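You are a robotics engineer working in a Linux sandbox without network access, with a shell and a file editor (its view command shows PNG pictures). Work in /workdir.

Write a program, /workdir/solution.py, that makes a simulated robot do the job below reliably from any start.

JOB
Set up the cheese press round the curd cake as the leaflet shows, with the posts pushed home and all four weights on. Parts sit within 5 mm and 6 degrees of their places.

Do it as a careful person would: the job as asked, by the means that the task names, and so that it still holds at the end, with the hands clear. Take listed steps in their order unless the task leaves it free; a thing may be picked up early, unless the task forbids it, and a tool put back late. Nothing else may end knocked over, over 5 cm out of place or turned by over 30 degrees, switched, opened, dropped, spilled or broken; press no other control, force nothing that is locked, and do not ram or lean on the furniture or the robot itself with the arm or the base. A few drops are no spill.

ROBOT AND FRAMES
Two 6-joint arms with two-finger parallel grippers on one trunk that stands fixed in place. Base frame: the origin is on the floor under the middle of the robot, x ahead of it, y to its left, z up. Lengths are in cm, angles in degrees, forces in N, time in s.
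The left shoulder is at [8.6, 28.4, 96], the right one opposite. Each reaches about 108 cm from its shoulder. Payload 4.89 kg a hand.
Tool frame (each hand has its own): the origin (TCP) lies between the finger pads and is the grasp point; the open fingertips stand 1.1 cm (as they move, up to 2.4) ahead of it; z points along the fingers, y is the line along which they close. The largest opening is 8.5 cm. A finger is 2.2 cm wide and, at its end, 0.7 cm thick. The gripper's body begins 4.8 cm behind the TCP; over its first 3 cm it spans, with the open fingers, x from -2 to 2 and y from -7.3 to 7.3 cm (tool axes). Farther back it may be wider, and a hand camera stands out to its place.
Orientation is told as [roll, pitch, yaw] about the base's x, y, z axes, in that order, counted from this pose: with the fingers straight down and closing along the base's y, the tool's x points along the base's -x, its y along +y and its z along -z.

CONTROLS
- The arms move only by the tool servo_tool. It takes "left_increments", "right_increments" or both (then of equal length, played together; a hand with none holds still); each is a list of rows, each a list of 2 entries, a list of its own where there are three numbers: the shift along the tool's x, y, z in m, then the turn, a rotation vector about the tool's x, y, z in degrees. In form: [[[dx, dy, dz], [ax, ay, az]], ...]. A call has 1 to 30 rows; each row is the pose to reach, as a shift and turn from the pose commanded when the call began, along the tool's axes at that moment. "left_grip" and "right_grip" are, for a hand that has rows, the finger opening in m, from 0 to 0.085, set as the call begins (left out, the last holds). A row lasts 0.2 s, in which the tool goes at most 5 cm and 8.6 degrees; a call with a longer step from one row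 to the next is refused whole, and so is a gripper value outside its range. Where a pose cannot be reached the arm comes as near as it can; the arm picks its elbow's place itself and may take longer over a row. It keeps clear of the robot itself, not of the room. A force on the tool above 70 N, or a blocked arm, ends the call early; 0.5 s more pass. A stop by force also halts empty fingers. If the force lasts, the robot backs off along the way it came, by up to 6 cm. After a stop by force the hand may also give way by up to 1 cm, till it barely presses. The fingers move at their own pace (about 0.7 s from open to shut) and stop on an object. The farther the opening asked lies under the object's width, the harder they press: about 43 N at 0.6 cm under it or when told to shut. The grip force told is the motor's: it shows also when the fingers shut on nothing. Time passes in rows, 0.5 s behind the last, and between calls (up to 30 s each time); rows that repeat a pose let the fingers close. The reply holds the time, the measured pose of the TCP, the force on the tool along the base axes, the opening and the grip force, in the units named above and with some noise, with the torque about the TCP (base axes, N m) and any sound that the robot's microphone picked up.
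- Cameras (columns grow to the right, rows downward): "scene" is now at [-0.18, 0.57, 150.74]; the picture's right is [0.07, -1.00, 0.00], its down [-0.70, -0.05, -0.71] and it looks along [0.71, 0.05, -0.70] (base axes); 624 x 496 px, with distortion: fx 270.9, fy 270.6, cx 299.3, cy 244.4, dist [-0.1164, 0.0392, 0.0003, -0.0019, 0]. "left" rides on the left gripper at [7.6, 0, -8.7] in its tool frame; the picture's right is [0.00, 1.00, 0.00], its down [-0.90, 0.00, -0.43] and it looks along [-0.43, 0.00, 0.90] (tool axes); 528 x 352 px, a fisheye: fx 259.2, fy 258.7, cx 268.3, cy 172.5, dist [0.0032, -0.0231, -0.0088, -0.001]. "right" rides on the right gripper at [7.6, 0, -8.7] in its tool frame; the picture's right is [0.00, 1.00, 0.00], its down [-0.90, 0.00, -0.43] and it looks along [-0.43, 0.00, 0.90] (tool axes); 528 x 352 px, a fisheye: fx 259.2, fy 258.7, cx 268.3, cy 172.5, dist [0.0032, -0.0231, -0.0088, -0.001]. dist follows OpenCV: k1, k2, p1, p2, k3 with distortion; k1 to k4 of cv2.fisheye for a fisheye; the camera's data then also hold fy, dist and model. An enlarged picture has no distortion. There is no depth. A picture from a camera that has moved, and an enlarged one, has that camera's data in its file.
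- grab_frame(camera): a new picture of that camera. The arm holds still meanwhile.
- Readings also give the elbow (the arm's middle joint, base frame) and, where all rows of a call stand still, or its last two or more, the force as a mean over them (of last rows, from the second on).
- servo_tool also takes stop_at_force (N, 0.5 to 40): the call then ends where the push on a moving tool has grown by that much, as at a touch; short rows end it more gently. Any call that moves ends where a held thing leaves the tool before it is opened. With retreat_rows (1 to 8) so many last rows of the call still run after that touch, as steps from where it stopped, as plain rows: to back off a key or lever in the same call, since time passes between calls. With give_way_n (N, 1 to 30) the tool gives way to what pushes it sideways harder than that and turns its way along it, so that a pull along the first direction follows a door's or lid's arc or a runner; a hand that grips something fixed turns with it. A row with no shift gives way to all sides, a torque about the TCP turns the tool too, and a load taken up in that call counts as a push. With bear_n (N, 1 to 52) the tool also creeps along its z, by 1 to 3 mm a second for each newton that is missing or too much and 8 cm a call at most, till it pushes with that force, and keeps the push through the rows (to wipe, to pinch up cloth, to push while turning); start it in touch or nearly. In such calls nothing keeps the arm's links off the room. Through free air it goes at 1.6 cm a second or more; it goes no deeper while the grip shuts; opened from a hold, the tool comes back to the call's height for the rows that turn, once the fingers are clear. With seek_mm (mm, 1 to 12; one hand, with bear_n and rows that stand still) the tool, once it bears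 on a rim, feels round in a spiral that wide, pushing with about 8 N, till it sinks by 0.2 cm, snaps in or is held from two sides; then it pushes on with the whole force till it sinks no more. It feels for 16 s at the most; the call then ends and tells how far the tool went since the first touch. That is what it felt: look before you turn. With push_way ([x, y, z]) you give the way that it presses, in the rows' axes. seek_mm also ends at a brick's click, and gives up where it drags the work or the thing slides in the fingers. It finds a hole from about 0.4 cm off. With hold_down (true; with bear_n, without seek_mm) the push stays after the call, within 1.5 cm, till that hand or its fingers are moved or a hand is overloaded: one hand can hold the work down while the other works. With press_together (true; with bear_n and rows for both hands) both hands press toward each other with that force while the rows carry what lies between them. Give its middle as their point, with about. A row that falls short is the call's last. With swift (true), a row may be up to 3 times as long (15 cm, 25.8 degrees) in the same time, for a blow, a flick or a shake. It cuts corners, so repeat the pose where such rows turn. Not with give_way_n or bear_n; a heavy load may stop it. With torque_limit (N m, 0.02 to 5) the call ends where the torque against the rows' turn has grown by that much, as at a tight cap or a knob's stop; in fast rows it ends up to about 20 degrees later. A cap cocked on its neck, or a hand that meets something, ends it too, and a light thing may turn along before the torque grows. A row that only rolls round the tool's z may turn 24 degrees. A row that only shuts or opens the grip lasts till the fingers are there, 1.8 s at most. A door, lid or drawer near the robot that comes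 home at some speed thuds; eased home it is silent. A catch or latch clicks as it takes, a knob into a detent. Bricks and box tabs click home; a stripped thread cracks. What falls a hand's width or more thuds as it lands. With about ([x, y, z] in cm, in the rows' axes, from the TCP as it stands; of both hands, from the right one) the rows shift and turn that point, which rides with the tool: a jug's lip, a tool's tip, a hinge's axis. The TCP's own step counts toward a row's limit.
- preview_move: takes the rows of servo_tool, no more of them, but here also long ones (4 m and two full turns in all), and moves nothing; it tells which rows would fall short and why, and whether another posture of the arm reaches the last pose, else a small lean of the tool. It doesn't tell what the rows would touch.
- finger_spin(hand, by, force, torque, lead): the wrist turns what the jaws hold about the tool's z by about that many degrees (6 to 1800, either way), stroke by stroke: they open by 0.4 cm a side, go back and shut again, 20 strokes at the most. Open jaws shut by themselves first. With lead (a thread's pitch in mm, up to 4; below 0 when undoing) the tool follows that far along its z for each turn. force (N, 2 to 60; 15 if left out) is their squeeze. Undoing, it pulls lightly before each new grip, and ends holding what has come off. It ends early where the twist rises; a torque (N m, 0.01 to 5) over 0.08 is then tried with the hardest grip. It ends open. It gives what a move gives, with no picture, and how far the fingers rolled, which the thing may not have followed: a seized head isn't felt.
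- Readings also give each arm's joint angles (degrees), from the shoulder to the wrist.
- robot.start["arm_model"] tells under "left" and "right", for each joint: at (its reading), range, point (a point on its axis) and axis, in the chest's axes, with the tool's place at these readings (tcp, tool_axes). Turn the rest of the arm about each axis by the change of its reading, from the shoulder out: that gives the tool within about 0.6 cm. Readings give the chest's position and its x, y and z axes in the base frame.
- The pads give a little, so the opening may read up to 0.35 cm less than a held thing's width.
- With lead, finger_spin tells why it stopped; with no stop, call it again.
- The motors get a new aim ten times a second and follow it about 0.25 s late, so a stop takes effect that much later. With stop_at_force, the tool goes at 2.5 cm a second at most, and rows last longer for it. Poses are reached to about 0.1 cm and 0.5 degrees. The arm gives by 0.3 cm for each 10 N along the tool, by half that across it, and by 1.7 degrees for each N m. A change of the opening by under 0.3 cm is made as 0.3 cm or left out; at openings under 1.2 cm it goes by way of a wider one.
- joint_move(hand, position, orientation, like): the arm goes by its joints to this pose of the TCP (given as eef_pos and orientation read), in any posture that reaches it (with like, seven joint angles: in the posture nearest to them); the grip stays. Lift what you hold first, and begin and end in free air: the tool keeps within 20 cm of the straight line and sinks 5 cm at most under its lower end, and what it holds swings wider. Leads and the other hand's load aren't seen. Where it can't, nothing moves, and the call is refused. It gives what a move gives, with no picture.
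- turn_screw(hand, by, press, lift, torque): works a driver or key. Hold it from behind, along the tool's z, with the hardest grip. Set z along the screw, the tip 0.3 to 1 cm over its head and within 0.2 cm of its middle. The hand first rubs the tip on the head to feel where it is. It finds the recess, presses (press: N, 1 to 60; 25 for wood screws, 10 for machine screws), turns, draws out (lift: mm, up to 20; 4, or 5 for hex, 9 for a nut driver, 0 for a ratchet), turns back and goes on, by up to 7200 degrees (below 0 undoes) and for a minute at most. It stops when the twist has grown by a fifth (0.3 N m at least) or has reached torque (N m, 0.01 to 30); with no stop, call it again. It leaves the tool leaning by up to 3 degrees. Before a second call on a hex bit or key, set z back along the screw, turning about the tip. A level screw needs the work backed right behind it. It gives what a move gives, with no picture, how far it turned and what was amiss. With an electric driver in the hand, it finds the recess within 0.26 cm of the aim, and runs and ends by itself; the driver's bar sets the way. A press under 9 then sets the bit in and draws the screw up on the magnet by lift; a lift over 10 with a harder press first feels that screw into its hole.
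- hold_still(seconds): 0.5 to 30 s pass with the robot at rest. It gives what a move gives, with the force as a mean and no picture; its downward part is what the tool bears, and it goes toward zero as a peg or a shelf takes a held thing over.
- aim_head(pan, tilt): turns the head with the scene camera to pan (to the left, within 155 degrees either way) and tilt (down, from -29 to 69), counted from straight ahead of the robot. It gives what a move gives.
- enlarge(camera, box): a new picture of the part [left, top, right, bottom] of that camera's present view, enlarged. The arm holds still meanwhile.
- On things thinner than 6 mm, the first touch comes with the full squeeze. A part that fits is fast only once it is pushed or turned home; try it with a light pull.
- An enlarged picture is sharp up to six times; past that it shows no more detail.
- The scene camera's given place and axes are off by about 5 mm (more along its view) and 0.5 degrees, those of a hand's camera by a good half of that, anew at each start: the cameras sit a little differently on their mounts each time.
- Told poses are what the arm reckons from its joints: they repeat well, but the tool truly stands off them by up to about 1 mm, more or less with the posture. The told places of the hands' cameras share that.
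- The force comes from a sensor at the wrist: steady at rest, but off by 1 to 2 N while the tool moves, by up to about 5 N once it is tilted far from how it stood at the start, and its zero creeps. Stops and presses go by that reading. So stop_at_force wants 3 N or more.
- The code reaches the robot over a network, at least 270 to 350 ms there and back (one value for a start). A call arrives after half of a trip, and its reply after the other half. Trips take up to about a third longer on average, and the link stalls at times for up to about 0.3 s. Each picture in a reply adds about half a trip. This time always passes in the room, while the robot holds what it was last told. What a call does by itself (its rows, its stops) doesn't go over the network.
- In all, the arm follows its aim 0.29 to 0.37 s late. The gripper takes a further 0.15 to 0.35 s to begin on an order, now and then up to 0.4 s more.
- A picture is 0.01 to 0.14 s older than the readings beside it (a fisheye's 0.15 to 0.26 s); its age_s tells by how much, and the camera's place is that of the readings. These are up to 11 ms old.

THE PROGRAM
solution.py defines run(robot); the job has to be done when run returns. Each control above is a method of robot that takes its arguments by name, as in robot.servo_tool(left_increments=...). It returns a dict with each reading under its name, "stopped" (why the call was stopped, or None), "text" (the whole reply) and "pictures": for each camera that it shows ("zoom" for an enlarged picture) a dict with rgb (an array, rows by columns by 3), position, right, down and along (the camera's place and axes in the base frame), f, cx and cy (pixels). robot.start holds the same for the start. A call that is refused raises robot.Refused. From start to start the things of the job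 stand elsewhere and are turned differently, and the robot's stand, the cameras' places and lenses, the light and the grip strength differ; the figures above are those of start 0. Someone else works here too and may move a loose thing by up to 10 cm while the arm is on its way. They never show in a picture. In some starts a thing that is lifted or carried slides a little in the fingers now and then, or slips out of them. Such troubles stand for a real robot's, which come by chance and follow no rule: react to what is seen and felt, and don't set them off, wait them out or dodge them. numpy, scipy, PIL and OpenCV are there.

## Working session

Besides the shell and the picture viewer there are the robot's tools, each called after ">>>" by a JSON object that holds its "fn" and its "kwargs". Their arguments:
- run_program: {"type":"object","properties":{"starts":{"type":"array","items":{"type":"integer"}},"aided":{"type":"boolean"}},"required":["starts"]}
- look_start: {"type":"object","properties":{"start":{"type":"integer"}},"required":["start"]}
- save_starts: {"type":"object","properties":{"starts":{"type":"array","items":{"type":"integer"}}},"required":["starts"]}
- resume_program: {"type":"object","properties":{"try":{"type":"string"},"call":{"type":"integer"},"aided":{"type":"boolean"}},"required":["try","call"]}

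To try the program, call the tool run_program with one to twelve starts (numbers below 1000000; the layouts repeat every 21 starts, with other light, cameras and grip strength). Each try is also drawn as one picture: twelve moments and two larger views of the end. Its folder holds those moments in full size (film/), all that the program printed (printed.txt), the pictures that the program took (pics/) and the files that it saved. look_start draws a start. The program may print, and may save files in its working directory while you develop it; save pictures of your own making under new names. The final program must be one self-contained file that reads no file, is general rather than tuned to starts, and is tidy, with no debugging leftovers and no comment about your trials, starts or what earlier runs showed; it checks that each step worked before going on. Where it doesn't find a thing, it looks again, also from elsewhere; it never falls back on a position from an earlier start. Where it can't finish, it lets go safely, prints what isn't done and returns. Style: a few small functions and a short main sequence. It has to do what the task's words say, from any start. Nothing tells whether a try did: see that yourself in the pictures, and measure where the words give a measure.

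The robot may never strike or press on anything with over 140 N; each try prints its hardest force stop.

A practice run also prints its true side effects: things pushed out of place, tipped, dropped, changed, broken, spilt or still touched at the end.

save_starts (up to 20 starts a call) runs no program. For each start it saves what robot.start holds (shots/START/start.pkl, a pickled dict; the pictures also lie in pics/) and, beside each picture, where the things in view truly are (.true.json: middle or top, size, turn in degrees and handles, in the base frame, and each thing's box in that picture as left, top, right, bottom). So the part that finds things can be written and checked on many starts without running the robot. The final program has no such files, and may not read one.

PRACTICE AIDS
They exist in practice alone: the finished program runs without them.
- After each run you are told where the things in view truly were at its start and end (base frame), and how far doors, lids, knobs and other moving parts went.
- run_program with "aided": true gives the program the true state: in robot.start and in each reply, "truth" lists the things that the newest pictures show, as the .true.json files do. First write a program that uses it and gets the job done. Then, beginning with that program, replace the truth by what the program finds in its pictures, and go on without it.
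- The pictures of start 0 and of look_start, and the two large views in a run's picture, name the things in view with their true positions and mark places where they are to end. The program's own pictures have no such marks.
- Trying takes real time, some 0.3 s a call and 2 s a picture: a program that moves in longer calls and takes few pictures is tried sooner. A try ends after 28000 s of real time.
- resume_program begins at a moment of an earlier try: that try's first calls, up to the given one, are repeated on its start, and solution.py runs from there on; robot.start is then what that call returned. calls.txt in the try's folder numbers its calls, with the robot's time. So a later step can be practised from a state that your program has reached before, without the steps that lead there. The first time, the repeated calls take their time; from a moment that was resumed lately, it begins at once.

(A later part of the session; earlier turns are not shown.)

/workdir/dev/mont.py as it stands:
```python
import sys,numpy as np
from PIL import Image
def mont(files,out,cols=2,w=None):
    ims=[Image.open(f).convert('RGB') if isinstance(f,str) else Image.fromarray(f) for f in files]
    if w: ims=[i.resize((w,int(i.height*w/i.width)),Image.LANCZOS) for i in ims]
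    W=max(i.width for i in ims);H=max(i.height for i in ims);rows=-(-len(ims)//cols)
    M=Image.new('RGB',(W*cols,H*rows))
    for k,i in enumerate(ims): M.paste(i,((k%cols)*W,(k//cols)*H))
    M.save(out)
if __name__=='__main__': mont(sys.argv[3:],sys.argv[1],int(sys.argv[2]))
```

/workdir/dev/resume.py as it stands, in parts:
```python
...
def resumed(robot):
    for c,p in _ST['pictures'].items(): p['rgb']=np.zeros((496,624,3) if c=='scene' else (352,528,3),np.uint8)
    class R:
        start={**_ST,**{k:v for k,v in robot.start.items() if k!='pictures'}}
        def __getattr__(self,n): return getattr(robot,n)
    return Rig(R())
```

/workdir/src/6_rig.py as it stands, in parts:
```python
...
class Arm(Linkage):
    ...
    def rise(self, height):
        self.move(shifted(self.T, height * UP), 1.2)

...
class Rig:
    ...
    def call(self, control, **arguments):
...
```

```bash
cd /workdir && cat src/7_bench.py src/8_job.py dev/harness.py dev/build.sh
```

```text
# ---------------------------------------------------------------- keeping track of the table

THINGS = ["leaflet", "base", "rack", *["post"] * 4, "board", "pan", "block", "small weight", "small weight",
          "mould", "large weight", "large weight", "follower", "curd", "saucer"]
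REACHES = (2.0, 1.5, 1.0, 0.6, 0.4, 0.3, 0.2, 0.15, 0.12)
FIXED = (0, 0, 0, 0)


def surroundings(parts, margin):
    """The corners of a box round these parts."""
    points = np.vstack([part.skin() for part in parts])
    return list(itertools.product(*zip(points.min(0) - margin, points.max(0) + margin)))


class Bench:
    """What stands where: `loose` things on the table, and the parts that are `seated` on the base."""

    def __init__(self, rig):
        self.rig, self.table, self.loose, self.seated = rig, 74.0, [], []

    @property
    def parts(self):
        return self.loose + self.seated

    def all(self, kind):
        return [part for part in self.parts if part.kind == kind]

    @property
    def base(self):
        if not self.all("base"):
            raise Trouble("the base was not found")
        return self.all("base")[0]

    @property
    def room(self):
        back = max(part.at[0] + part.shape.extent for part in self.parts if part.kind != "leaflet") + 3.5
        return Room(self.table, back, self.parts)

    def missing(self):
        return [kind for k, kind in enumerate(THINGS) if len(self.all(kind)) < THINGS[:k + 1].count(kind)]

    def overview(self):
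        """The table in three enlarged pictures of the head's camera."""
        return [self.rig.look("scene", list(itertools.product([60, 112], [y - 24, y + 24], [self.table, self.table + 10])))
                for y in (45, 0, -45)]

    def side_views(self):
        """The table as the resting hands see it."""
        return [self.rig.look(arm.name, grid(WORK_AREA, 12, self.table)) for arm in self.rig.arms]

    def tour(self, arm):
        """Pictures of the arm's half of the table, from high above."""
        side, views = np.sign(arm.home[1]), []
        for x, y, R in ((70, 14, FINGERS_DOWN), (84, 40, attitude(-25 * side, 28)), (84, 8, attitude(-45 * side, 28))):
            T = pose([x, y * side, self.table + 34 + 8 * bool(self.seated)], R)
            if abs(arm.roll(T) - arm.roll()) > 90:
                arm.move(arm.parked(arm.roll()))
                arm.roll_to(arm.roll(T))
            arm.move(T)
            views.append(self.rig.look(arm.name, list(itertools.product([62, 108], T[1, 3] + [-25, 25], [self.table]))))
        arm.move(arm.parked(arm.roll()))
        arm.watch(self.base.at)
        return views

    def find_missing(self, views):
        for kind in self.missing():
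            if kind == "post":
                posts = [Part(kind, rack.T @ pose([*hole, 0.8])) for rack in self.all("rack") for hole in rack.shape.holes]
                posts = [post for post in posts if not overlaps(post, self.all(kind))]
                part = max(posts, key=lambda post: evidence(post, views, self.parts + posts), default=None)
                part = part if part and evidence(part, views, self.parts + posts) > 0.6 else None
            else:
                part = find(kind, views, self.table, self.parts)
            self.loose += [part] if part else []
            log('found',kind,part and part.at)

    def survey(self):
        """Finds all things, and with them the table's height and how the cameras sit on their mounts."""
        for arm in self.rig.arms:
            arm.travel([pose([*arm.T[:2, 3], arm.home[2]], FINGERS_DOWN), pose(arm.home, FINGERS_DOWN)])
            arm.grip(8.5)
        self.rig.aim_head(0, 42)
        views = self.overview()
        self.find_missing(views)
        views += [view for arm in self.rig.arms for view in self.tour(arm)] + self.side_views()
        firm = [part for part in self.loose if part.kind not in ("leaflet", "post", "curd", "saucer")]
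        mounts = list(self.rig.mounts.values())
        fit({part: (0, 2, 2, 0.3) for part in firm}, views, self.parts, REACHES, mounts)
        self.table = np.median([part.at[2] for part in firm])
        for part in firm:
            part.T[2, 3] = self.table
        fit({part: (0, 1, 0.3, 0) for part in firm}, views, self.parts, REACHES[-2:], mounts)
        self.loose = [part for part in firm if not refuted(part, views, self.parts)]
        self.find_missing(views)
        log('table',self.table,[np.r_[np.degrees(m[:3]),m[3:]] for m in mounts]); log(report(self,self.parts,views))

    def take_stock(self):
        """With the arms at rest: finds anew whatever is no longer where it was."""
        views = self.overview() + self.side_views()
        log('stock',[(p.kind[:3],int(100*evidence(p,views,self.parts))) for p in self.parts])
        self.loose = [part for part in self.loose if not refuted(part, views, self.parts)]
        self.find_missing(views)
        if set(self.missing()) - {"saucer"}:
            self.find_missing(views + [view for arm in self.rig.arms for view in self.tour(arm)])

    def close_look(self, arm, part):
        """Refines where a loose part stands, with the arm's camera."""
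        view = self.rig.look(arm.name, surroundings([part], 3))
        before = part.at.copy()
        fit({part: ({"curd": 3, "post": 0.5}.get(part.kind, 0), 2, 0.5, 0.03)}, [view], self.parts)
        log('close_look',part.kind,part.at-before,report(self,[part],[view]))
        if refuted(part, [view], self.parts):
            raise Trouble(f"the {part.kind} is not where it was seen")

    def measure(self, part, guides):
        """Measures a part and its guides against the base with all three cameras. Returns the evidence."""
        views = [self.rig.look(camera, surroundings([part, self.base, *guides], 1)) for camera in self.rig.mounts]
        for view in views:
            view.mount = view.mount.copy()
        before=part.T.copy(); gb=[g.at.copy() for g in guides]
        freedoms = {part: (3, 3, 0.5, 0.5), **{guide: (0.3, 0.3, 0.1, 0.1) for guide in guides}, self.base: FIXED}
        fit(freedoms, views, self.parts, REACHES[3:], [view.mount for view in views], play=0.12)
        log('press',part.kind,part.at-before[:3,3],'lean',part.T[:2,2]*57.3,[(round(a,2).item(),b) for a,b in [support(v,part,self.parts) for v in views] if b],report(self,[part],views,self.base),'guide',guides[0].at-gb[0])
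        return evidence(part, views, self.parts, 0.1)


# ---------------------------------------------------------------- the job

# The leaflet's order: the part, the part that bears it and how far above that one's foot it sits, the part
# that guides it, and how far above its seat it first meets the press.
STEPS = [("pan", "base", 3.2, "base", 0.9), ("curd", "pan", 0.7, "pan", 1.3), ("mould", "pan", 0.35, "pan", 5.4),
         ("follower", "curd", 5.0, "mould", 2.2), ("block", "follower", 1.2, "follower", 2.4),
         *[("post", "base", 1.1, "base", 2.1)] * 4, ("board", "block", 5.0, "post", 5.3),
         ("large weight", "board", 1.6, "board", 10.6), ("large weight", "board", 4.33, "board", 7.9),
         ("small weight", "board", 7.06, "board", 5.2), ("small weight", "board", 9.15, "board", 3.1)]
HOVER = 2.0
CURD_GRIP = 4.65


class Seat:
    """The place of one step's part, by the newest measurements of the press."""

    def __init__(self, bench, kind, bearer, height, guide, depth):
        self.bench, self.kind, self.height, self.depth = bench, kind, height, depth
        self.bearer, self.guide = bearer, guide

    @property
    def guides(self):
        return [part for part in [self.bench.base, *self.bench.seated] if part.kind == self.guide]

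    @property
    def T(self):
        base = self.bench.base
        middle = np.mean([part.point(z=part.shape.height) for part in self.guides], axis=0)
        if self.kind == "post":
            holes = [base.point(*hole) for hole in base.shape.holes]
            middle = max((hole for hole in holes if all(np.linalg.norm(hole - p.at) > 3 for p in self.bench.seated)),
                         key=lambda hole: hole[0])
        return pose([*middle[:2], self.bench.all(self.bearer)[0].at[2] + self.height], base.T[:3, :3])


class Job:
    def __init__(self, robot):
        self.rig = Rig(robot)
        self.bench = Bench(self.rig)

    def go(self, arm, goal):
        way = self.bench.room.route(arm, arm.T, goal, hand_balls(arm.gap))
        if not way:
            raise Trouble(f"the {arm.name} arm finds no free way")
        arm.travel(way)

    def retire(self, arm):
        if np.linalg.norm(arm.T[:3, 3] - arm.home) > 1:
            self.go(arm, arm.parked(arm.roll()))
            arm.grip(8.5)
        arm.watch(self.bench.base.at)

    def take(self, arm, part, grasp):
        """Picks the part up. Returns the tool's pose in the part's frame."""
        arm.roll_to(arm.roll(part.T @ grasp))
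        arm.grip(opening(part.kind))
        self.go(arm, shifted(part.T @ grasp, LIFT * UP))
        self.bench.close_look(arm, part)
        arm.settle(shifted(part.T @ grasp, LIFT * UP))
        arm.lower(LIFT, 6, 0.4)
        if separation(arm.T, part.T @ grasp)[0] > 0.5:
            raise Trouble(f"the hand met something on its way down to the {part.kind}")
        self.bench.close_look(arm, part)
        arm.settle(part.T @ grasp)
        grasp, width = np.linalg.inv(part.T) @ arm.T, GRIPS[part.kind][0]
        arm.grip(CURD_GRIP if part.kind == "curd" else max(width - 0.7, 0))
        if not arm.holds or arm.gap > width + 0.4:
            raise Trouble(f"the fingers did not close on the {part.kind}")
        if part.kind == "curd":
            part.squash = pose([0, 0, 0], np.eye(3) - (1 - arm.gap / width) * np.outer(grasp[:3, 1], grasp[:3, 1]))
        arm.rise(LIFT)
        return grasp

    def line_up(self, arm, part, grasp, seat, spin):
        """Brings the held part just over its seat. Returns the grasp as it was last measured."""
        for _ in range(4):
            part.T = arm.T @ np.linalg.inv(grasp)
            if not arm.holds or self.bench.measure(part, seat.guides) < 0.6:
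                raise Trouble(f"the {part.kind} is not seen in the hand")
            grasp = np.linalg.inv(part.T) @ arm.T
            goal = shifted(seat.T @ spin, (seat.depth + 0.8) * UP)
            log('off',part.at-goal[:3,3],separation(part.T,goal)[1])
            if np.linalg.norm((part.at - goal[:3, 3]) * [1, 1, 0.2]) < 0.08 and separation(part.T, goal)[1] < 0.8:
                break
            arm.settle(goal @ grasp)
        return grasp

    def put(self, arm, part, grasp, seat):
        plan = plan_setting(self.bench.room, arm, part, grasp, seat.T, seat.depth + HOVER)
        if not plan:
            raise Trouble(f"the {part.kind} cannot be set down as it is held")
        arm.travel(plan[1], 3.0)
        for _ in range(3):
            grasp = self.line_up(arm, part, grasp, seat, plan[0])
            arm.lower((arm.T @ np.linalg.inv(grasp))[2, 3] - seat.T[2, 3] + 0.15, 4, 0.15)
            part.T = arm.T @ np.linalg.inv(grasp)
            short = part.at[2] - seat.T[2, 3]
            log('lowered',part.at-seat.T[:3,3])
            if short < 0.4:
                break
            arm.rise(seat.depth + 0.8 - short)
        else:
            raise Trouble(f"the {part.kind} does not go down into its place")
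        arm.grip(opening(part.kind, 1.0))
        part.squash = np.eye(4)
        arm.rise(max(seat.depth + HOVER, LIFT))

    def push_home(self, arm, post):
        """Presses on the post's top with the shut fingertips till it snaps in."""
        snaps, R = self.rig.snaps, arm.T[:3, :3]
        arm.grip(0)
        for force in (24, 36):
            arm.settle(pose(post.point(z=post.shape.height + 0.5) - R @ [-1.1, 0, fingertip(0)], R))
            arm.lower(0.5 + force / 13, force, 0.12)
            arm.rise(4)
            if self.rig.snaps > snaps:
                return
        raise Trouble("the post did not snap home")

    def do(self, seat):
        bench = self.bench
        for part in sorted((part for part in bench.loose if part.kind == seat.kind), key=lambda part: part.at[0]):
            plan = plan_taking(bench.room, self.rig.arms, part, seat.T, seat.depth + HOVER)
            if plan:
                break
        else:
            raise Trouble(f"no way was found to bring the {seat.kind}")
        arm = plan[0]
        log('STEP',seat.kind,arm.name,round(180-lean(plan[1])))
        self.put(arm, part, self.take(arm, part, plan[1]), seat)
        share = bench.measure(part, seat.guides)
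        off = part.at - seat.T[:3, 3]
        log('SEATED',part.kind,off,round(lean(part.T),1),round(share,2))
        if share < 0.6 or np.linalg.norm(off) > 0.5 or lean(part.T) > 5:
            raise Trouble(f"the {part.kind} does not sit in its place")
        if part.kind == "post":
            self.push_home(arm, part)
        bench.loose.remove(part)
        bench.seated.append(part)
        self.retire(arm)


def run(robot):
    job = Job(robot); _JOB[0]=job.bench
    job.bench.survey()
    for step in STEPS:
        try:
            job.do(Seat(job.bench, *step))
        except Trouble as trouble:
            log('TROUBLE',trouble); print(step[0],trouble)
            job.bench.overview(); job.bench.side_views()
            return
        job.bench.take_stock()

# ---- development harness
import pickle as _pk, time as _tm, traceback as _tb
_LOG=open('log.txt','w'); _VIEWS=[]; _RIG=[None]; _N=[0]; _PICS=[0]
np.set_printoptions(precision=2,suppress=True,linewidth=200)
def log(*a):
    r=_RIG[0]; print(f"[{_N[0]} {r.reading['time_s'] if r else 0}]",*a,file=_LOG,flush=True)
_call=Rig.call
def _call2(self,control,**kw):
    _RIG[0]=self; _N[0]+=1
    r=_call(self,control,**kw)
    if control in('enlarge','grab_frame'): _PICS[0]+=1
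    if control=='servo_tool':
        h='left' if 'left_increments' in kw else 'right'
        extra={k:v for k,v in kw.items() if 'increments' not in k}
        known=('time_s','left_e','right_e','left_o','right_o','left_f','right_f','left_t','right_t','left_g','right_g','left_j','right_j','chest','head','left joints','right joints','left_mean','right_mean')
        more=[l for l in r['text'].split('\n') if not l.startswith(known)]
        log('   .',h[0],len(kw[h+'_increments']),r[h+'_eef_pos'],r[h+'_orientation'],'F',r.get(h+'_mean force',r[h+'_ft_force']),'gap',r[h+'_finger_gap'],r[h+'_gripper_force'],extra or '',more or '')
    return r
Rig.call=_call2
_look=Rig.look
def _look2(self,camera,points):
    v=_look(self,camera,points)
    import sys; f=sys._getframe(1); tag='<'.join(g.f_code.co_name for g in (f,f.f_back) if g)
    v.index=len(_VIEWS); job=globals().get('_JOB',[None])[0]
    _VIEWS.append(dict(n=_N[0],pic=_PICS[0],tag=tag,camera=camera,data={k:x for k,x in v.data.items() if k!='rgb'},mount=v.mount.copy(),balls=v.robot_balls,
        tools={a.name:(a.T,a.gap) for a in self.arms},truth=self.reading.get('truth'),parts=[(p.kind,p.T.copy()) for p in job.parts] if job else None))
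    log('   look',v.index,camera,tag,round(v.data['f']))
    return v
Rig.look=_look2
_run=run
def run(robot):
    t=_tm.process_time()
    try: _run(robot)
    except Exception: log(_tb.format_exc()); print(_tb.format_exc()[-600:])
    finally: log('END cpu',_tm.process_time()-t); _pk.dump(_VIEWS,open('views.pkl','wb'))
_JOB=[None]
_NM={'press base':'base','whey pan':'pan','curd cake':'curd','cheese mould':'mould','pusher block':'block','top board':'board','press post':'post','post rack':'rack','curd saucer':'saucer'}
_TRUE={}
def report(job,parts,views,ref=None):
    T=job.rig.reading.get('truth') or []; T=T.get('things',[]) if isinstance(T,dict) else T
    def err(p):
        c=[p.point(z=(4.1 if p.kind=='base' else p.shape.height)/2)-t['centre'] for t in T if _NM.get(t['name'],t['name'])==p.kind]
        return min(c,key=np.linalg.norm) if c else None
    out=[]
    for p in parts:
        e=err(p)
        if ref and e is not None and err(ref) is not None: e=e-err(ref)
        out.append(f"{p.kind}{p.at if len(parts)>1 else ''} ev{evidence(p,views,job.parts)*100:.0f}"+(f" err{e}" if e is not None else ''))
    return '; '.join(out)
#!/bin/bash
# build.sh [extra files]: sources + extras + harness -> solution.py
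cd /workdir; cat src/*.py "$@" dev/harness.py > solution.py; python3 -m py_compile solution.py
```

```bash
cd /workdir && ls runs runs/013* | head -60 && cat dev/lib.py dev/show.py dev/resume.py dev/plantest.py dev/dettest.py
```

```text
runs:
002_start1
003_start1
004_start1
005_start1
006_start0
006_start14
006_start15
006_start17
006_start6
006_start8
007_start1
008_start1
009_start1
010_start1
011_start1
012_start1
013_start1
013_start2
013_start3
013_start4
013_start6
013_start7

runs/013_start1:
calls.txt
film
film.png
log.txt
pics
printed.txt
solution.py
views.pkl

runs/013_start2:
calls.txt
film
film.png
log.txt
pics
printed.txt
solution.py
views.pkl

runs/013_start3:
calls.txt
film
film.png
log.txt
pics
printed.txt
solution.py
views.pkl

runs/013_start4:
calls.txt
film
film.png
log.txt
pics
import pickle,sys,numpy as np,types,glob,cv2
sys.path.insert(0,'/workdir'); sys.path.insert(0,'/workdir/dev')
from truth import things
from viz import overlay
from mont import mont
np.set_printoptions(precision=2,suppress=True,linewidth=170)
def load():
    S=types.ModuleType('S'); sys.modules['S']=S
    for f in sorted(glob.glob('/workdir/src/*.py')): exec(compile(open(f).read(),f,'exec'),S.__dict__)
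    return S
NM={'press base':'base','whey pan':'pan','curd cake':'curd','cheese mould':'mould','pusher block':'block','top board':'board','press post':'post','post rack':'rack','curd saucer':'saucer'}
def start(s): return pickle.load(open(f'/workdir/shots/{s}/start.pkl','rb'))
def true_parts(S,T):
    ps=[S.Part(NM.get(t['name'],t['name']),S.pose([*t['centre'][:2],t['centre'][2]-t['size'][2]/2 if t['tilt'] else t['foot_top_z'][0]],S.turn('z',t['yaw']))) for t in T]
    posts=[p for p in ps if p.kind=='post']
    if len(posts)==4 and not any(p.kind=='rack' for p in ps):
        ps.append(S.Part('rack',S.pose([*np.mean([p.at[:2] for p in posts],0),74],posts[0].T[:3,:3])))
    return ps
from PIL import Image
def load_views(S,run,st='*'):
    d=glob.glob(f'/workdir/runs/{run:03d}_start{st}')[0]
    files=sorted([f for f in glob.glob(d+'/pics/*.png') if not f.split('/')[-1].startswith('000_')],key=lambda f:int(f.split('/')[-1].split('_')[0]))
    out=[]
    for r in pickle.load(open(d+'/views.pkl','rb')):
        v=S.View({**r['data'],'rgb':np.array(Image.open(files[r['pic']-1]).convert('RGB'))},r['mount'],r['balls']); v.rec=r; v.start=int(d.split('start')[-1]); out.append(v)
    return out
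from lib import *
# show.py run start idx... : views with the program's belief drawn in
S=load(); vs=load_views(S,int(sys.argv[1]),sys.argv[2]); ims=[]
for i in map(int,sys.argv[3:]):
    v=vs[i]; ps=[S.Part(k,T) for k,T in (v.rec.get('after') or v.rec['parts'] or [])]
    im=overlay(S,v,ps); cv2.putText(im,f"{i} {v.rec['camera']} {v.rec['tag'][:30]}",(5,18),0,.55,(255,255,0),2); ims.append(im)
mont(ims,'pics/m.png',min(3,len(ims)),480)
_ST={'arm_model': {'left': {'at': [-9.26, 5.56, 0.0, 104.37, 109.84, 90.08, -9.23], 'range': [[-170.0, 170.0], [-95.0, 112.0], [0.0, 0.0], [2.0, 164.0], [-66.0, 273.0], [-170.0, 170.0], [-175.0, 175.0]], 'point': [[6.0, 42.0, 0.0], [8.22, 28.38, 0.0], [8.22, 28.38, 0.0], [10.18, 41.97, 42.3], [46.55, 47.9, 28.94], [48.6, 35.36, 28.94], [58.45, 36.98, 18.92]], 'axis': [[0.0, 0.0, -1.0], [-0.1608, 0.987, 0.0], [0.0, 0.0, 0.0], [-0.1608, 0.987, 0.0], [0.1608, -0.987, 0.0], [0.987, 0.1608, -0.0017], [0.0019, -0.0011, 1.0]], 'slides': [False, False, False, False, False, False, False], 'tcp': [58.42, 37.0, 4.72], 'tool_axes': [[-1.0, -0.0004, 0.0019], [-0.0004, 1.0, 0.0011], [-0.0019, 0.0011, -1.0]]}, 'right': {'at': [8.21, 20.56, 0.0, 83.74, 104.27, 89.97, 8.3], 'range': [[-170.0, 170.0], [-95.0, 112.0], [0.0, 0.0], [2.0, 164.0], [-66.0, 273.0], [-170.0, 170.0], [-175.0, 175.0]], 'point': [[6.0, -42.0, 0.0], [4.03, -28.34, 0.0], [4.03, -28.34, 0.0], [20.68, -39.17, 39.79], [58.27, -33.75, 30.11], [56.46, -21.18, 30.11], [66.35, -19.75, 20.1]], 'axis': [[0.0, 0.0, 1.0], [-0.1428, 0.9897, 0.0], [0.0, 0.0, 0.0], [-0.1428, 0.9897, 0.0], [0.1428, -0.9897, 0.0], [-0.9897, -0.1428, 0.0005], [-0.0006, 0.0004, -1.0]], 'slides': [False, False, False, False, False, False, False], 'tcp': [66.34, -19.74, 5.9], 'tool_axes': [[-1.0, 0.0015, 0.0006], [0.0015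, 1.0, 0.0004], [-0.0006, 0.0004, -1.0]]}}, 'pictures': {'scene': {'position': [0.62, -0.23, 152.58], 'right': [-0.0252, -0.9997, 0.0], 'down': [-0.5375, 0.0136, -0.8431], 'along': [0.8429, -0.0213, -0.5377], 'f': 305.8, 'cx': 299.3, 'cy': 244.4, 'fy': 305.5, 'dist': [-0.1164, 0.0392, 0.0003, -0.0019, 0.0], 'model': 'radial', 'age_s': 0.025}, 'right': {'position': [58.8, -19.65, 110.53], 'right': [0.001, 1.0, -0.0003], 'down': [0.9027, -0.0009, 0.4303], 'along': [0.4303, -0.0008, -0.9027], 'f': 259.2, 'cx': 268.3, 'cy': 172.5, 'fy': 258.7, 'dist': [0.0032, -0.0231, -0.0088, -0.001], 'model': 'fisheye', 'age_s': 0.18}, 'left': {'position': [50.73, 37.09, 109.43], 'right': [-0.0009, 1.0, 0.0004], 'down': [0.9033, 0.0006, 0.4289], 'along': [0.4289, 0.0007, -0.9033], 'f': 259.2, 'cx': 268.3, 'cy': 172.5, 'fy': 258.7, 'dist': [0.0032, -0.0231, -0.0088, -0.001], 'model': 'fisheye', 'age_s': 0.222}}}
def resumed(robot):
    for c,p in _ST['pictures'].items(): p['rgb']=np.zeros((496,624,3) if c=='scene' else (352,528,3),np.uint8)
    class R:
        start={**_ST,**{k:v for k,v in robot.start.items() if k!='pictures'}}
        def __getattr__(self,n): return getattr(robot,n)
    return Rig(R())
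from lib import *
import time
S=load()
LEAF={0:(102,11),1:(106,1),2:(104,-1),3:(102,1),4:(107,-3),5:(111,-8),6:(100,-22),7:(108,-10),8:(104,6),9:(105,-9),10:(107,-6),11:(107,-4),12:(102,2),13:(109,-6),14:(106,-11),15:(111,3),16:(109,-9),17:(108,4),18:(109,-2),19:(108,0)}
STEPS=[('pan',3,4.1),('curd',3.7,5),('mould',3.35,8.7),('follower',8.7,10.85),('block',9.7,12.3)]+[('post',.8,3)]*4+[('board',14.7,20),('large weight',15.9,26.9),('large weight',18.63,26.9),('small weight',21.36,26.9),('small weight',23.45,26.9)]
for s in map(int,sys.argv[1:]):
    st=start(s); parts=true_parts(S,things(s))
    R=S.turn('y',-58); parts.append(S.Part('leaflet',S.pose(np.array([*LEAF[s],74])+15.3*R[:,0],R)))
    arms=[S.Linkage(st['arm_model'][h],np.array(st['chest position'])) for h in('left','right')]
    room=S.Room(74,200,parts); base=[p for p in parts if p.kind=='base'][0]
    done=set(); holes=sorted(base.shape.holes,key=lambda h:-base.point(*h)[0]); out=[];t0=time.time()
    for kind,z,entry in STEPS:
        xy=holes.pop(0) if kind=='post' else (0,0)
        goal=base.T@S.pose([*xy,z])
        c=sorted([p for p in parts if p.kind==kind and p not in done],key=lambda p:p.at[0])
        for p in c:
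            pl=S.plan_move(room,arms,p,goal,entry-z+2)
            if pl: break
        done.add(p); 
        if pl:
            p.T=pl.goal; out.append(f"{kind[:2]}:{'LR'[arms.index(pl.arm)]}{180-S.lean(pl.grasp):.0f}/{pl.cost:.1f}")
        else: p.T=goal; out.append(kind.upper()+'!!!')
    print(s,' '.join(out),round(time.time()-t0),flush=True)
from lib import *
import time
S=load()
run=int(sys.argv[1]); S.DEBUG=False
ims=[]
INV=['leaflet','base','rack','board','pan','block','small weight','small weight','mould','large weight','large weight','follower','curd','saucer']
for s in map(int,sys.argv[2:]):
    vs=load_views(S,run,s); tp=true_parts(S,things(s%21)); known=[]; t0=time.time()
    M={c:np.zeros(6) for c in('scene','left','right')}
    for v in vs: v.mount=M[v.rec['camera']]
    def stock(views):
        for k,kind in enumerate(INV):
            if sum(p.kind==kind for p in known)>=INV[:k+1].count(kind): continue
            p=S.find(kind,views,74,known)
            if p is None: print('   none',kind); continue
            known.append(p)
            if kind=='rack': known.extend(S.Part('post',p.T@S.pose([*h,.8])) for h in p.shape.holes)
    def report():
        out=[]
        for p in known:
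            c=[q.at-p.at for q in tp if q.kind==p.kind]
            out.append((f"{p.kind[:2]}:{min(np.linalg.norm(x) for x in c):.2f}" if c else f"{p.kind[:2]}")+f"/{S.evidence(p,vs,known)*100:.0f}")
        print(s,' '.join(out),round(time.time()-t0))
    stock(vs[:3])
    firm=[p for p in known if p.kind not in('leaflet','post','curd','saucer')]
    S.fit({p:(0,2,2,.15) for p in firm},vs,known,(2,1.5,1,.6,.4,.3,.2,.15),list(M.values()))
    for p in known:
        if p not in firm: S.fit({p:(5,3,2,.5)},vs,known,(2,1.5,1,.6,.4,.3,.2,.15))
    report()
    known[:]=[p for p in known if S.evidence(p,vs,known)>.5]
    stock(vs)
    report()
    print('   z',np.array([p.at[2] for p in firm]),[np.r_[np.degrees(m[:3]),m[3:]] for m in M.values()])
    ims+=[overlay(S,v,known) for v in vs]
mont(ims[:9],'pics/m.png',3,600)
```

View /workdir/start0/pics/000_scene.png

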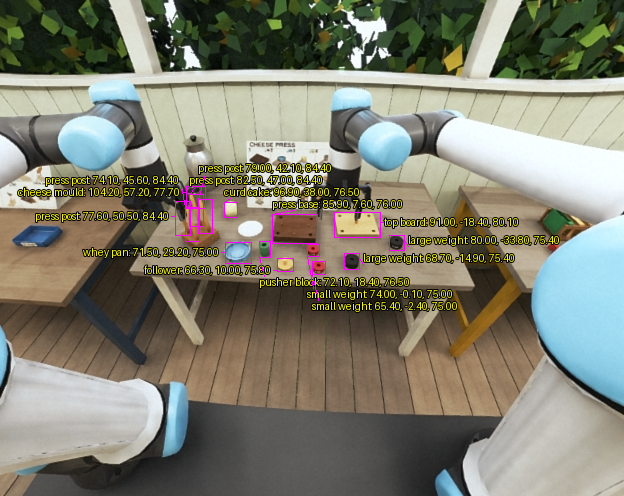

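```bash
cd /workdir && grep -v '   look' runs/013_start2/log.txt | tail -32 | cut -c1-260
```

```text
[47 169.8]    . l 9 [69.3, 18.1, 84.07] [-0.1, 39.0, 143.9] F [-3.2, -0.1, -2.2] gap 0.39 39.1  
[48 172.9]    . l 11 [83.4, 1.34, 83.25] [-0.1, 38.9, 132.3] F [-3.0, -0.2, -1.7] gap 0.39 39.0  
[51 172.9] press pan [ 0.05 -0.17  0.21] lean [-1.01 -1.86] [(0.91, 194), (0.97, 149), (0.96, 119)] pan ev92 err[-0.05 -0.01 -0.  ] guide [0. 0. 0.]
[51 172.9] off [ 0.06 -0.08  1.47] 2.1353285275620904
[52 176.2]    . l 2 [83.42, 1.58, 81.97] [2.5, 39.9, 133.6] F [-2.7, -0.3, -1.7] gap 0.39 39.4  
[55 176.2] press pan [-0.   -0.01 -0.  ] lean [-0.44  0.08] [(0.88, 194), (0.97, 151), (0.94, 133)] pan ev91 err[ 0.04  0.01 -0.03] guide [0. 0. 0.]
[55 176.2] off [0.05 0.01 0.03] 0.4564274324873265
[56 181.9]    . l 13 [83.4, 1.5, 80.34] [2.5, 39.8, 133.6] F [-3.2, -0.1, -0.5] gap 0.39 39.2 {'stop_at_force': 4} ["stopped in row 13 (left hand): the force on the tool changed by as much as was asked; the commanded pose now lies on the row's line, as far alo
[56 181.9] lowered [ 0.03 -0.07  0.1 ]
[57 184.2]    . l 5 [83.41, 1.5, 80.34] [2.5, 39.8, 133.6] F [-3.04, -0.34, -0.65] gap 1.29 0.0 {'left_grip': 0.013000000000000001} 
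[58 186.9]    . l 9 [83.39, 1.51, 87.33] [2.5, 39.8, 133.6] F [-2.9, -0.2, -1.0] gap 1.29 0.1  
[61 186.9] press pan [ 0.04  0.02 -0.08] lean [ 0.12 -0.08] [(0.93, 181), (0.97, 241), (0.97, 281)] pan ev94 err[-0.03  0.06 -0.05] guide [0. 0. 0.]
[61 186.9] SEATED pan [ 0.07 -0.04  0.02] 0.1 0.94
[62 193.8]    . l 20 [44.07, 48.02, 112.02] [0.1, 0.0, -178.5] F [-0.3, 0.2, -0.5] gap 1.29 0.2  
[63 196.9]    . l 5 [44.07, 48.02, 112.02] [0.1, 0.0, -178.5] F [-0.33, 0.17, -0.44] gap 8.48 0.0 {'left_grip': 0.085} 
[64 202.0]    . l 21 [44.0, 48.0, 112.05] [0.0, 0.0, 49.8] F [0.1, -0.1, -0.7] gap 8.48 0.0  
[65 207.1]    . l 21 [44.02, 48.0, 111.98] [-0.3, 0.0, -82.0] F [0.0, 0.2, -0.2] gap 8.48 0.0  
[66 210.2]    . l 11 [43.93, 48.03, 112.0] [0.7, -45.0, -45.9] F [-3.5, -0.8, -0.5] gap 8.48 0.1  
[71 210.2] stock [('bas', 97), ('rac', 71), ('boa', 97), ('blo', 94), ('sma', 95), ('sma', 93), ('mou', 87), ('lar', 94), ('lar', 93), ('fol', 95), ('lea', 79), ('pos', 69), ('pos', 69), ('pos', 69), ('pos', 69), ('cur', 86), ('sau', 94), ('pan', 93)]
[71 210.2] STEP curd left 39
[72 217.4]    . l 15 [44.04, 47.99, 112.01] [-0.1, -0.1, -119.0] F [-0.2, 0.1, -0.3] gap 8.48 0.1  
[73 219.7]    . l 5 [44.04, 47.99, 112.01] [0.0, -0.1, -119.0] F [-0.06, 0.07, -0.31] gap 7.28 0.0 {'left_grip': 0.073} 
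[74 224.6]    . l 20 [99.49, 24.26, 84.88] [0.1, 38.7, -149.7] F [-2.4, -0.1, -0.7] gap 7.28 0.1  
[75 224.6] close_look curd [ 0.08 -0.02  0.02] curd ev81 err[ 0.11  0.1  -0.11]
[76 226.4]    . l 2 [99.59, 24.27, 84.9] [-0.5, 39.0, -150.5] F [-2.6, -0.2, -0.6] gap 7.28 0.0  
[77 230.9]    . l 18 [99.58, 24.3, 77.92] [-0.4, 39.0, -150.5] F [-2.3, -0.3, -1.1] gap 7.28 0.0 {'stop_at_force': 6} 
[78 230.9] close_look curd [ 0.06  0.07 -0.  ] curd ev76 err[ 0.17  0.18 -0.11]
[79 232.7]    . l 2 [99.69, 24.3, 77.89] [0.1, 38.7, -149.7] F [-2.8, -0.2, -1.0] gap 7.28 0.0  
[80 235.1]    . l 5 [99.67, 24.29, 77.84] [0.1, 38.7, -149.7] F [-2.37, -0.39, -0.18] gap 5.6 1.6 {'left_grip': 0.04650000000000001} ['stopped in row 5 (left hand): the held thing left the tool; the commanded pose is now the measured one']
[81 236.7]    . l 9 [99.67, 24.26, 82.33] [0.2, 38.7, -149.6] F [-2.9, -0.2, -1.0] gap 4.68 0.0  ['stopped in row 5 (left hand): the held thing left the tool; the commanded pose is now the measured one']
[81 236.7] TROUBLE the left arm did not get to its goal: stopped in row 5 (left hand): the held thing left the tool; the commanded pose is now the measured one
[86 236.7] END cpu 63.229736283
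```

```bash
cd /workdir && grep -v '   look' runs/013_start6/log.txt | grep -v '   \.' | cut -c1-900 | tail -14; cat runs/013_start2/calls.txt | tail -12 | cut -c1-200
```

```text
[37 115.5] base[86.44 -7.86 73.93] ev99 err[ 0.04 -0.06 -0.02]; rack[86.29 29.57 73.93] ev93; board[ 82.06 -33.9   73.93] ev98 err[ 0.06 -0.1  -0.07]; pan[68.28  0.3  73.93] ev92 err[ 0.08 -0.1  -0.09]; block[ 66.35 -21.68  73.93] ev98 err[ 0.05 -0.18 -0.07]; small weight[ 76.68 -57.64  73.93] ev94 err[-0.02 -0.14 -0.03]; small weight[ 85.74 -56.32  73.93] ev95 err[ 0.04 -0.22 -0.03]; mould[75.83 12.8  73.93] ev92 err[ 0.03 -0.1  -0.02]; large weight[ 66.05 -31.63  73.93] ev97 err[ 0.05 -0.13 -0.11]; large weight[ 68.34 -54.39  73.93] ev94 err[ 0.04 -0.19 -0.11]; follower[68.12 31.98 73.93] ev95 err[ 0.02 -0.02 -0.07]; leaflet[106.11 -22.74  87.39] ev85; post[86.93 25.37 74.73] ev93 err[ 0.03 -0.03 -0.07]; post[86.93 25.37 74.73] ev93 err[ 0.03 -0.03 -0.07]; post[86.93 25.37 74.73] ev93 err[ 0.03 -0.03 -0.07]; post[86.93 25.37 74.73] ev93 err[ 0.03 -0.03 -0.07]; curd[103.93   7.63  74.38
[37 115.5] STEP pan left 39
[42 164.1] close_look pan [-0.04  0.03  0.  ] pan ev89 err[ 0.04 -0.06 -0.09]
[46 172.0] close_look pan [0.05 0.02 0.01] pan ev91 err[ 0.08 -0.04 -0.08]
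[54 183.8] press pan [ 0.1  -0.18  0.19] lean [-1.22 -1.42] [(0.89, 198), (0.98, 151), (0.98, 115)] pan ev91 err[ 0.   -0.04 -0.  ] guide [0. 0. 0.]
[54 183.8] off [ 0.12 -0.22  1.46] 1.8746307465279404
[58 187.3] press pan [ 0.   -0.02  0.01] lean [-0.22  0.  ] [(0.89, 199), (0.99, 152), (0.97, 120)] pan ev90 err[-0.01 -0.02 -0.05] guide [0. 0. 0.]
[58 187.3] off [-0.   -0.02  0.01] 0.22225179004707835
[59 193.2] lowered [-0.   -0.03  0.12]
[64 198.5] press pan [ 0.02  0.01 -0.1 ] lean [-0.11  0.02] [(0.91, 191), (0.98, 252), (0.98, 278)] pan ev95 err[ 0.02 -0.02 -0.04] guide [0. 0. 0.]
[64 198.5] SEATED pan [ 0.02 -0.02  0.02] 0.1 0.94
[74 223.3] stock [('bas', 96), ('rac', 92), ('boa', 98), ('blo', 96), ('sma', 93), ('sma', 93), ('mou', 91), ('lar', 94), ('lar', 92), ('fol', 94), ('lea', 80), ('pos', 91), ('pos', 91), ('pos', 91), ('pos', 91), ('cur', 93), ('sau', 91), ('pan', 92)]
[74 223.3] TROUBLE no way was found to bring the curd
[79 223.3] END cpu 64.12269031299999
75 224.9 s enlarge
76 226.4 s servo_tool
77 230.9 s servo_tool
78 231.2 s enlarge
79 232.7 s servo_tool
80 235.1 s servo_tool
81 236.7 s servo_tool
82 237.0 s enlarge
83 237.5 s enlarge
84 238.0 s enlarge
85 238.4 s enlarge
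86 238.9 s enlarge
```

```bash
cd /workdir && cat runs/013_start2/printed.txt | cut -c1-600; ls runs/013_start2/film runs/013_start2/pics | tail -40; grep -n "gap [45]\.\(.*\) " runs/013_start{1,3,7}/log.txt | grep -i "0.0465" | cut -c1-260; grep -h -A3 "0.0465" runs/013_start1/log.txt runs/013_start3/log.txt runs/013_start7/log.txt | cut -c1-220
```

```text
curd the left arm did not get to its goal: stopped in row 5 (left hand): the held thing left the tool; the commanded pose is now the measured one
066_zoom.json
066_zoom.png
067_zoom.json
067_zoom.png
069_zoom.json
069_zoom.png
070_zoom.json
070_zoom.png
071_zoom.json
071_zoom.png
076_zoom.json
076_zoom.png
077_zoom.json
077_zoom.png
078_zoom.json
078_zoom.png
086_zoom.json
086_zoom.png
087_zoom.json
087_zoom.png
088_zoom.json
088_zoom.png
089_zoom.json
089_zoom.png
090_zoom.json
090_zoom.png
095_zoom.json
095_zoom.png
098_zoom.json
098_zoom.png
103_zoom.json
103_zoom.png
104_zoom.json
104_zoom.png
105_zoom.json
105_zoom.png
106_zoom.json
106_zoom.png
107_zoom.json
107_zoom.png
runs/013_start1/log.txt:124:[84 247.1]    . l 5 [99.15, 13.66, 78.09] [0.6, 30.6, -161.7] F [0.76, -0.74, 0.32] gap 4.8 4.0 {'left_grip': 0.04650000000000001} 
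runs/013_start3/log.txt:121:[81 244.8]    . l 5 [77.84, 31.96, 78.01] [0.8, 39.4, -155.2] F [-0.66, 0.26, 1.86] gap 4.76 3.8 {'left_grip': 0.04650000000000001} 
runs/013_start7/log.txt:119:[80 238.3]    . l 5 [97.66, 31.76, 77.89] [-0.6, 39.1, 149.8] F [-1.17, 1.36, 1.69] gap 4.75 3.4 {'left_grip': 0.04650000000000001} 
[84 247.1]    . l 5 [99.15, 13.66, 78.09] [0.6, 30.6, -161.7] F [0.76, -0.74, 0.32] gap 4.8 4.0 {'left_grip': 0.04650000000000001} 
[85 249.8]    . l 9 [99.18, 13.66, 84.99] [0.6, 30.6, -161.7] F [1.3, -0.3, -3.2] gap 4.76 3.2  
[86 252.4]    . l 8 [86.69, 6.13, 85.19] [-0.1, 31.7, -168.4] F [1.0, 0.4, -2.5] gap 4.76 2.7  
[87 252.4]    look 29 left measure<line_up 184
--
[81 244.8]    . l 5 [77.84, 31.96, 78.01] [0.8, 39.4, -155.2] F [-0.66, 0.26, 1.86] gap 4.76 3.8 {'left_grip': 0.04650000000000001} 
[82 247.6]    . l 9 [77.83, 31.97, 84.92] [0.9, 39.3, -155.2] F [-0.9, 0.0, -2.1] gap 4.76 3.9  
[83 251.0]    . l 12 [86.07, 8.41, 85.13] [-0.2, 39.1, -167.8] F [-0.8, 0.4, -1.6] gap 4.76 3.4  
[84 251.0]    look 29 left measure<line_up 185
--
[80 238.3]    . l 5 [97.66, 31.76, 77.89] [-0.6, 39.1, 149.8] F [-1.17, 1.36, 1.69] gap 4.75 3.4 {'left_grip': 0.04650000000000001} 
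[81 241.1]    . l 9 [97.73, 31.66, 84.78] [-0.6, 39.1, 149.8] F [-1.4, 1.1, -1.2] gap 4.75 3.1  
[82 245.7]    . l 18 [79.39, -8.02, 85.01] [-0.3, 38.8, 123.6] F [-1.0, 0.9, -1.5] gap 4.75 3.0  
[83 245.7]    look 29 left measure<line_up 186
```

View /workdir/runs/013_start2/film.png

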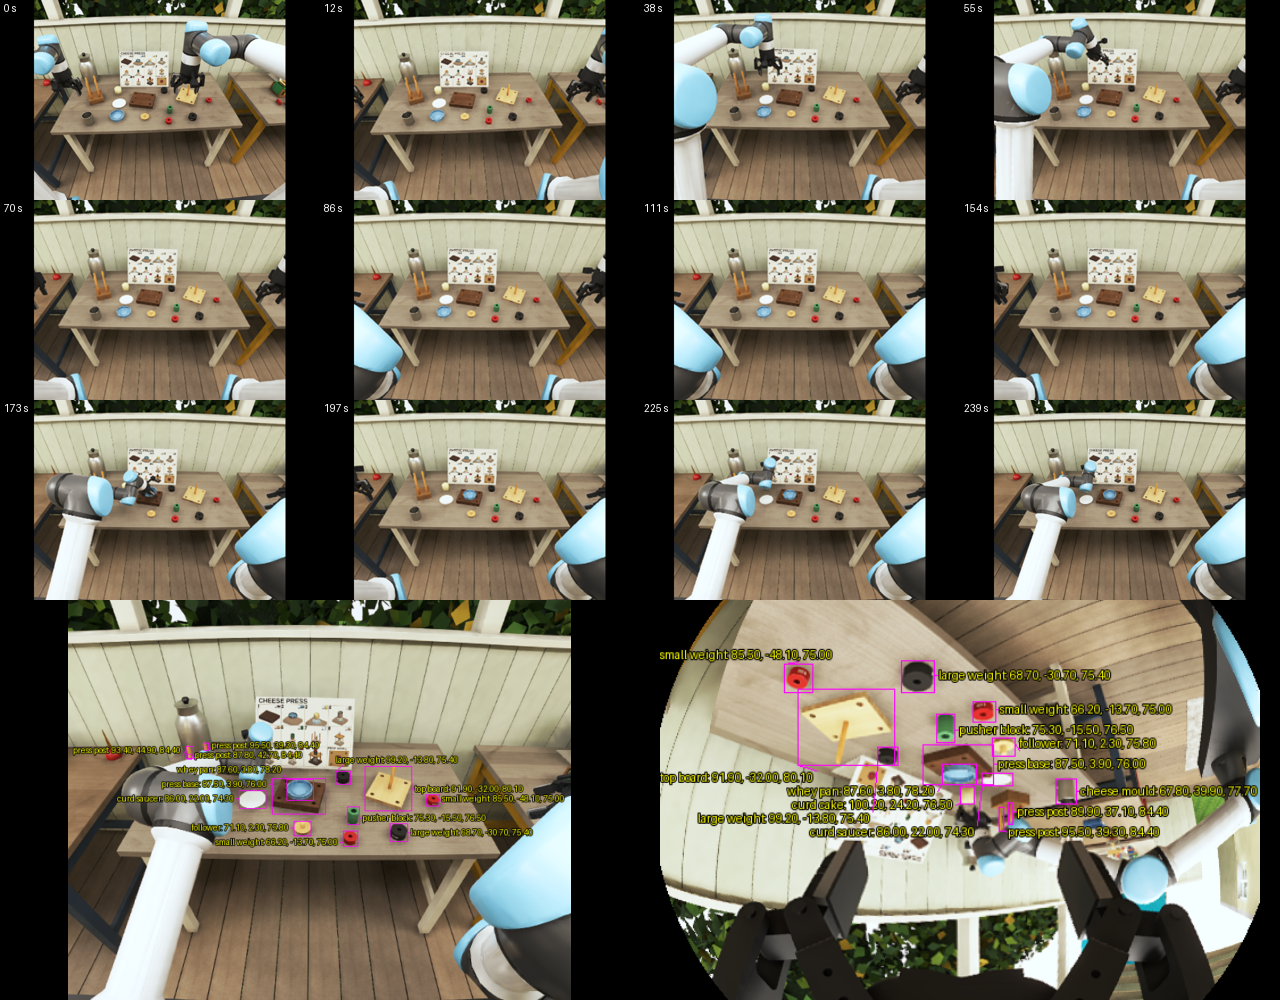

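```bash
cd /workdir && grep "look" runs/013_start2/log.txt | tail -8; python3 dev/show.py 13 2 27 28 29 30 32 33
```

```text
[75 224.6] close_look curd [ 0.08 -0.02  0.02] curd ev81 err[ 0.11  0.1  -0.11]
[78 230.9]    look 28 left close_look<take 184
[78 230.9] close_look curd [ 0.06  0.07 -0.  ] curd ev76 err[ 0.17  0.18 -0.11]
[82 236.7]    look 29 scene overview<run 976
[83 236.7]    look 30 scene overview<run 1108
[84 236.7]    look 31 scene overview<run 970
[85 236.7]    look 32 left side_views<run 186
[86 236.7]    look 33 right side_views<run 190
```

View /workdir/pics/m.png

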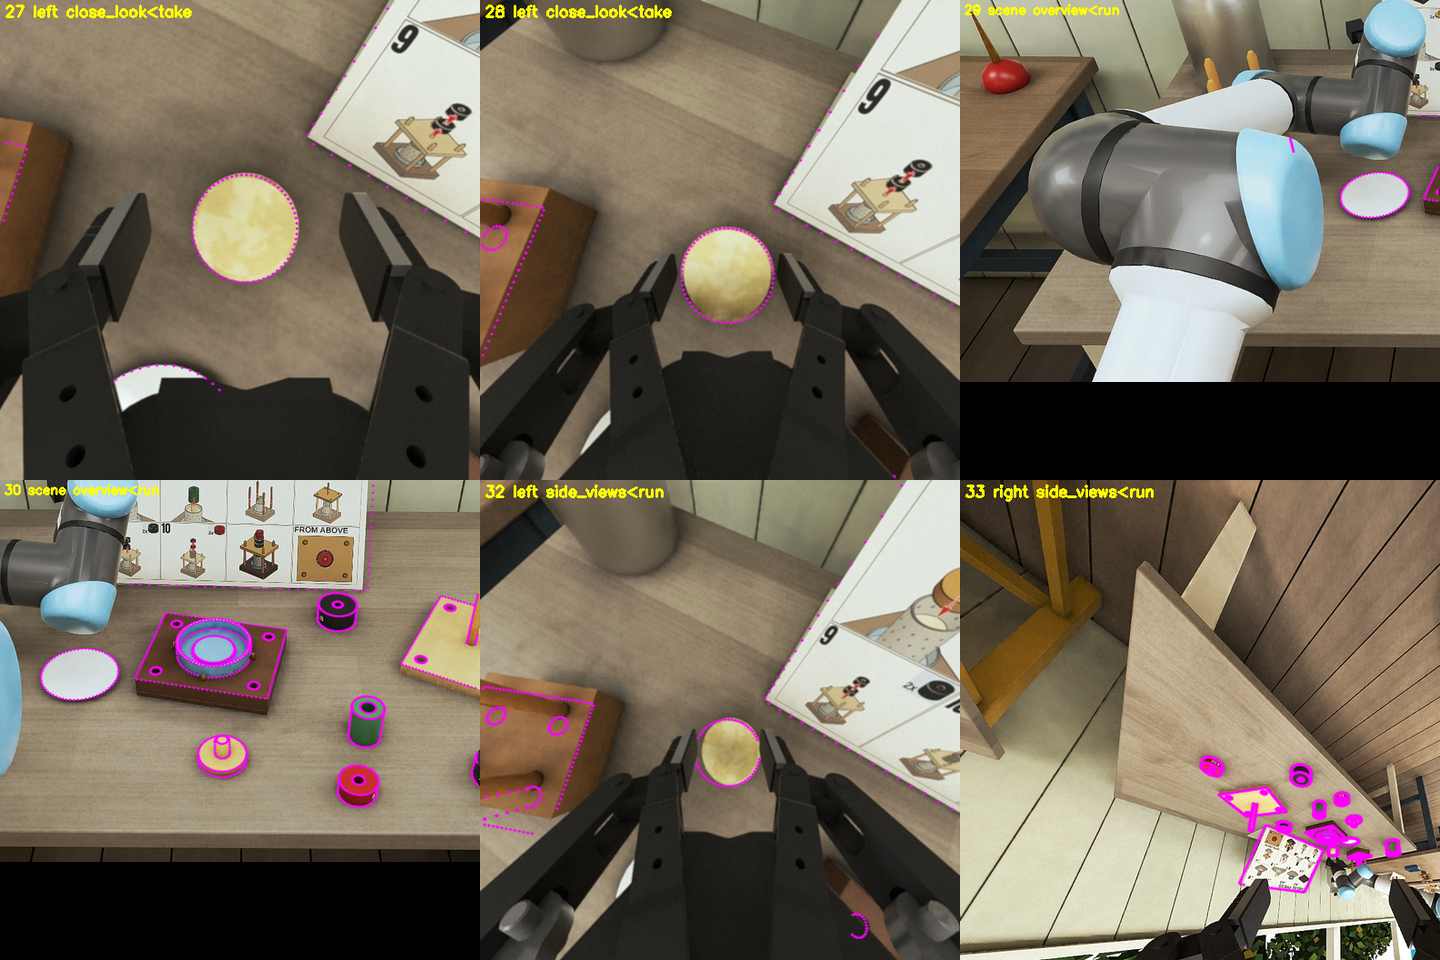

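```bash
cd /workdir && cat dev/e2.py; cat > dev/e3.py <<'EOF'
def run(robot):
    rig=resumed(robot); arm=rig.arms[0]
    def show(tag,r): print(tag,r['time_s'],r['left_finger_gap'],r['left_gripper_force'],r['left_ft_force'],(r['stopped'] or '')[:60])
    def rows(n,gap=None):
        o={'left_increments':[[[0,0,0],[0,0,0]]]*n}
        if gap is not None: o['left_grip']=gap/100
        r=rig.call('servo_tool',**o); show(f'grip {gap} n{n}',r); return r
    for g in (5.9,5.55,5.25,4.95,4.65):
        rows(1,g)
        show(' hold',rig.call('hold_still',seconds=0.5))
    show(' hold',rig.call('hold_still',seconds=2))
    arm.asked_gap=4.65
    arm.rise(3); show('risen',rig.reading)
    show(' hold',rig.call('hold_still',seconds=2))
    arm.rise(-3); rows(3,7)
    rig.call('grab_frame',camera='left')
EOF
dev/build.sh dev/resume.py dev/e3.py
```

```text
def run(robot):
    rig=resumed(robot); arm=rig.arms[0]; p=arm.T[:3,3]; T0=arm.T
    top=np.array([92.3,12.8,94.3]); box=list(itertools.product(*zip(top-4,top+4)))
    def tr(): log([(t['centre'],t['foot_top_z'],t['tilt']) for t in rig.reading['truth'] if ('post' in t['name'] or 'base' in t['name']) and t['centre'][1]<20])
    rig.look('right',box); tr()
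    arm.grip(2.4); arm.travel([shifted(arm.T,6*UP)],1.0); arm.grip(0)
    R=arm.T[:3,:3]; T=pose(top+1*UP-R@[-1.1,0,2.4],R); arm.settle(T); log(T[:3,3])
    arm.lower(2,3,.08); rig.look('right',box); rig.look('left',box); tr()
    for k in range(12):
        arm.servo([shifted(arm.T,-.2*UP)]*3); tr()
    rig.look('right',box)
    log(rig.reading.get('heard'))
    # for k,v in rig.reading.items() if k not in('pictures','truth','arm_model','text') and not k.startswith(('left','right'))})
    arm.travel([shifted(arm.T,6*UP)],1.0); rig.look('right',box); tr()
```

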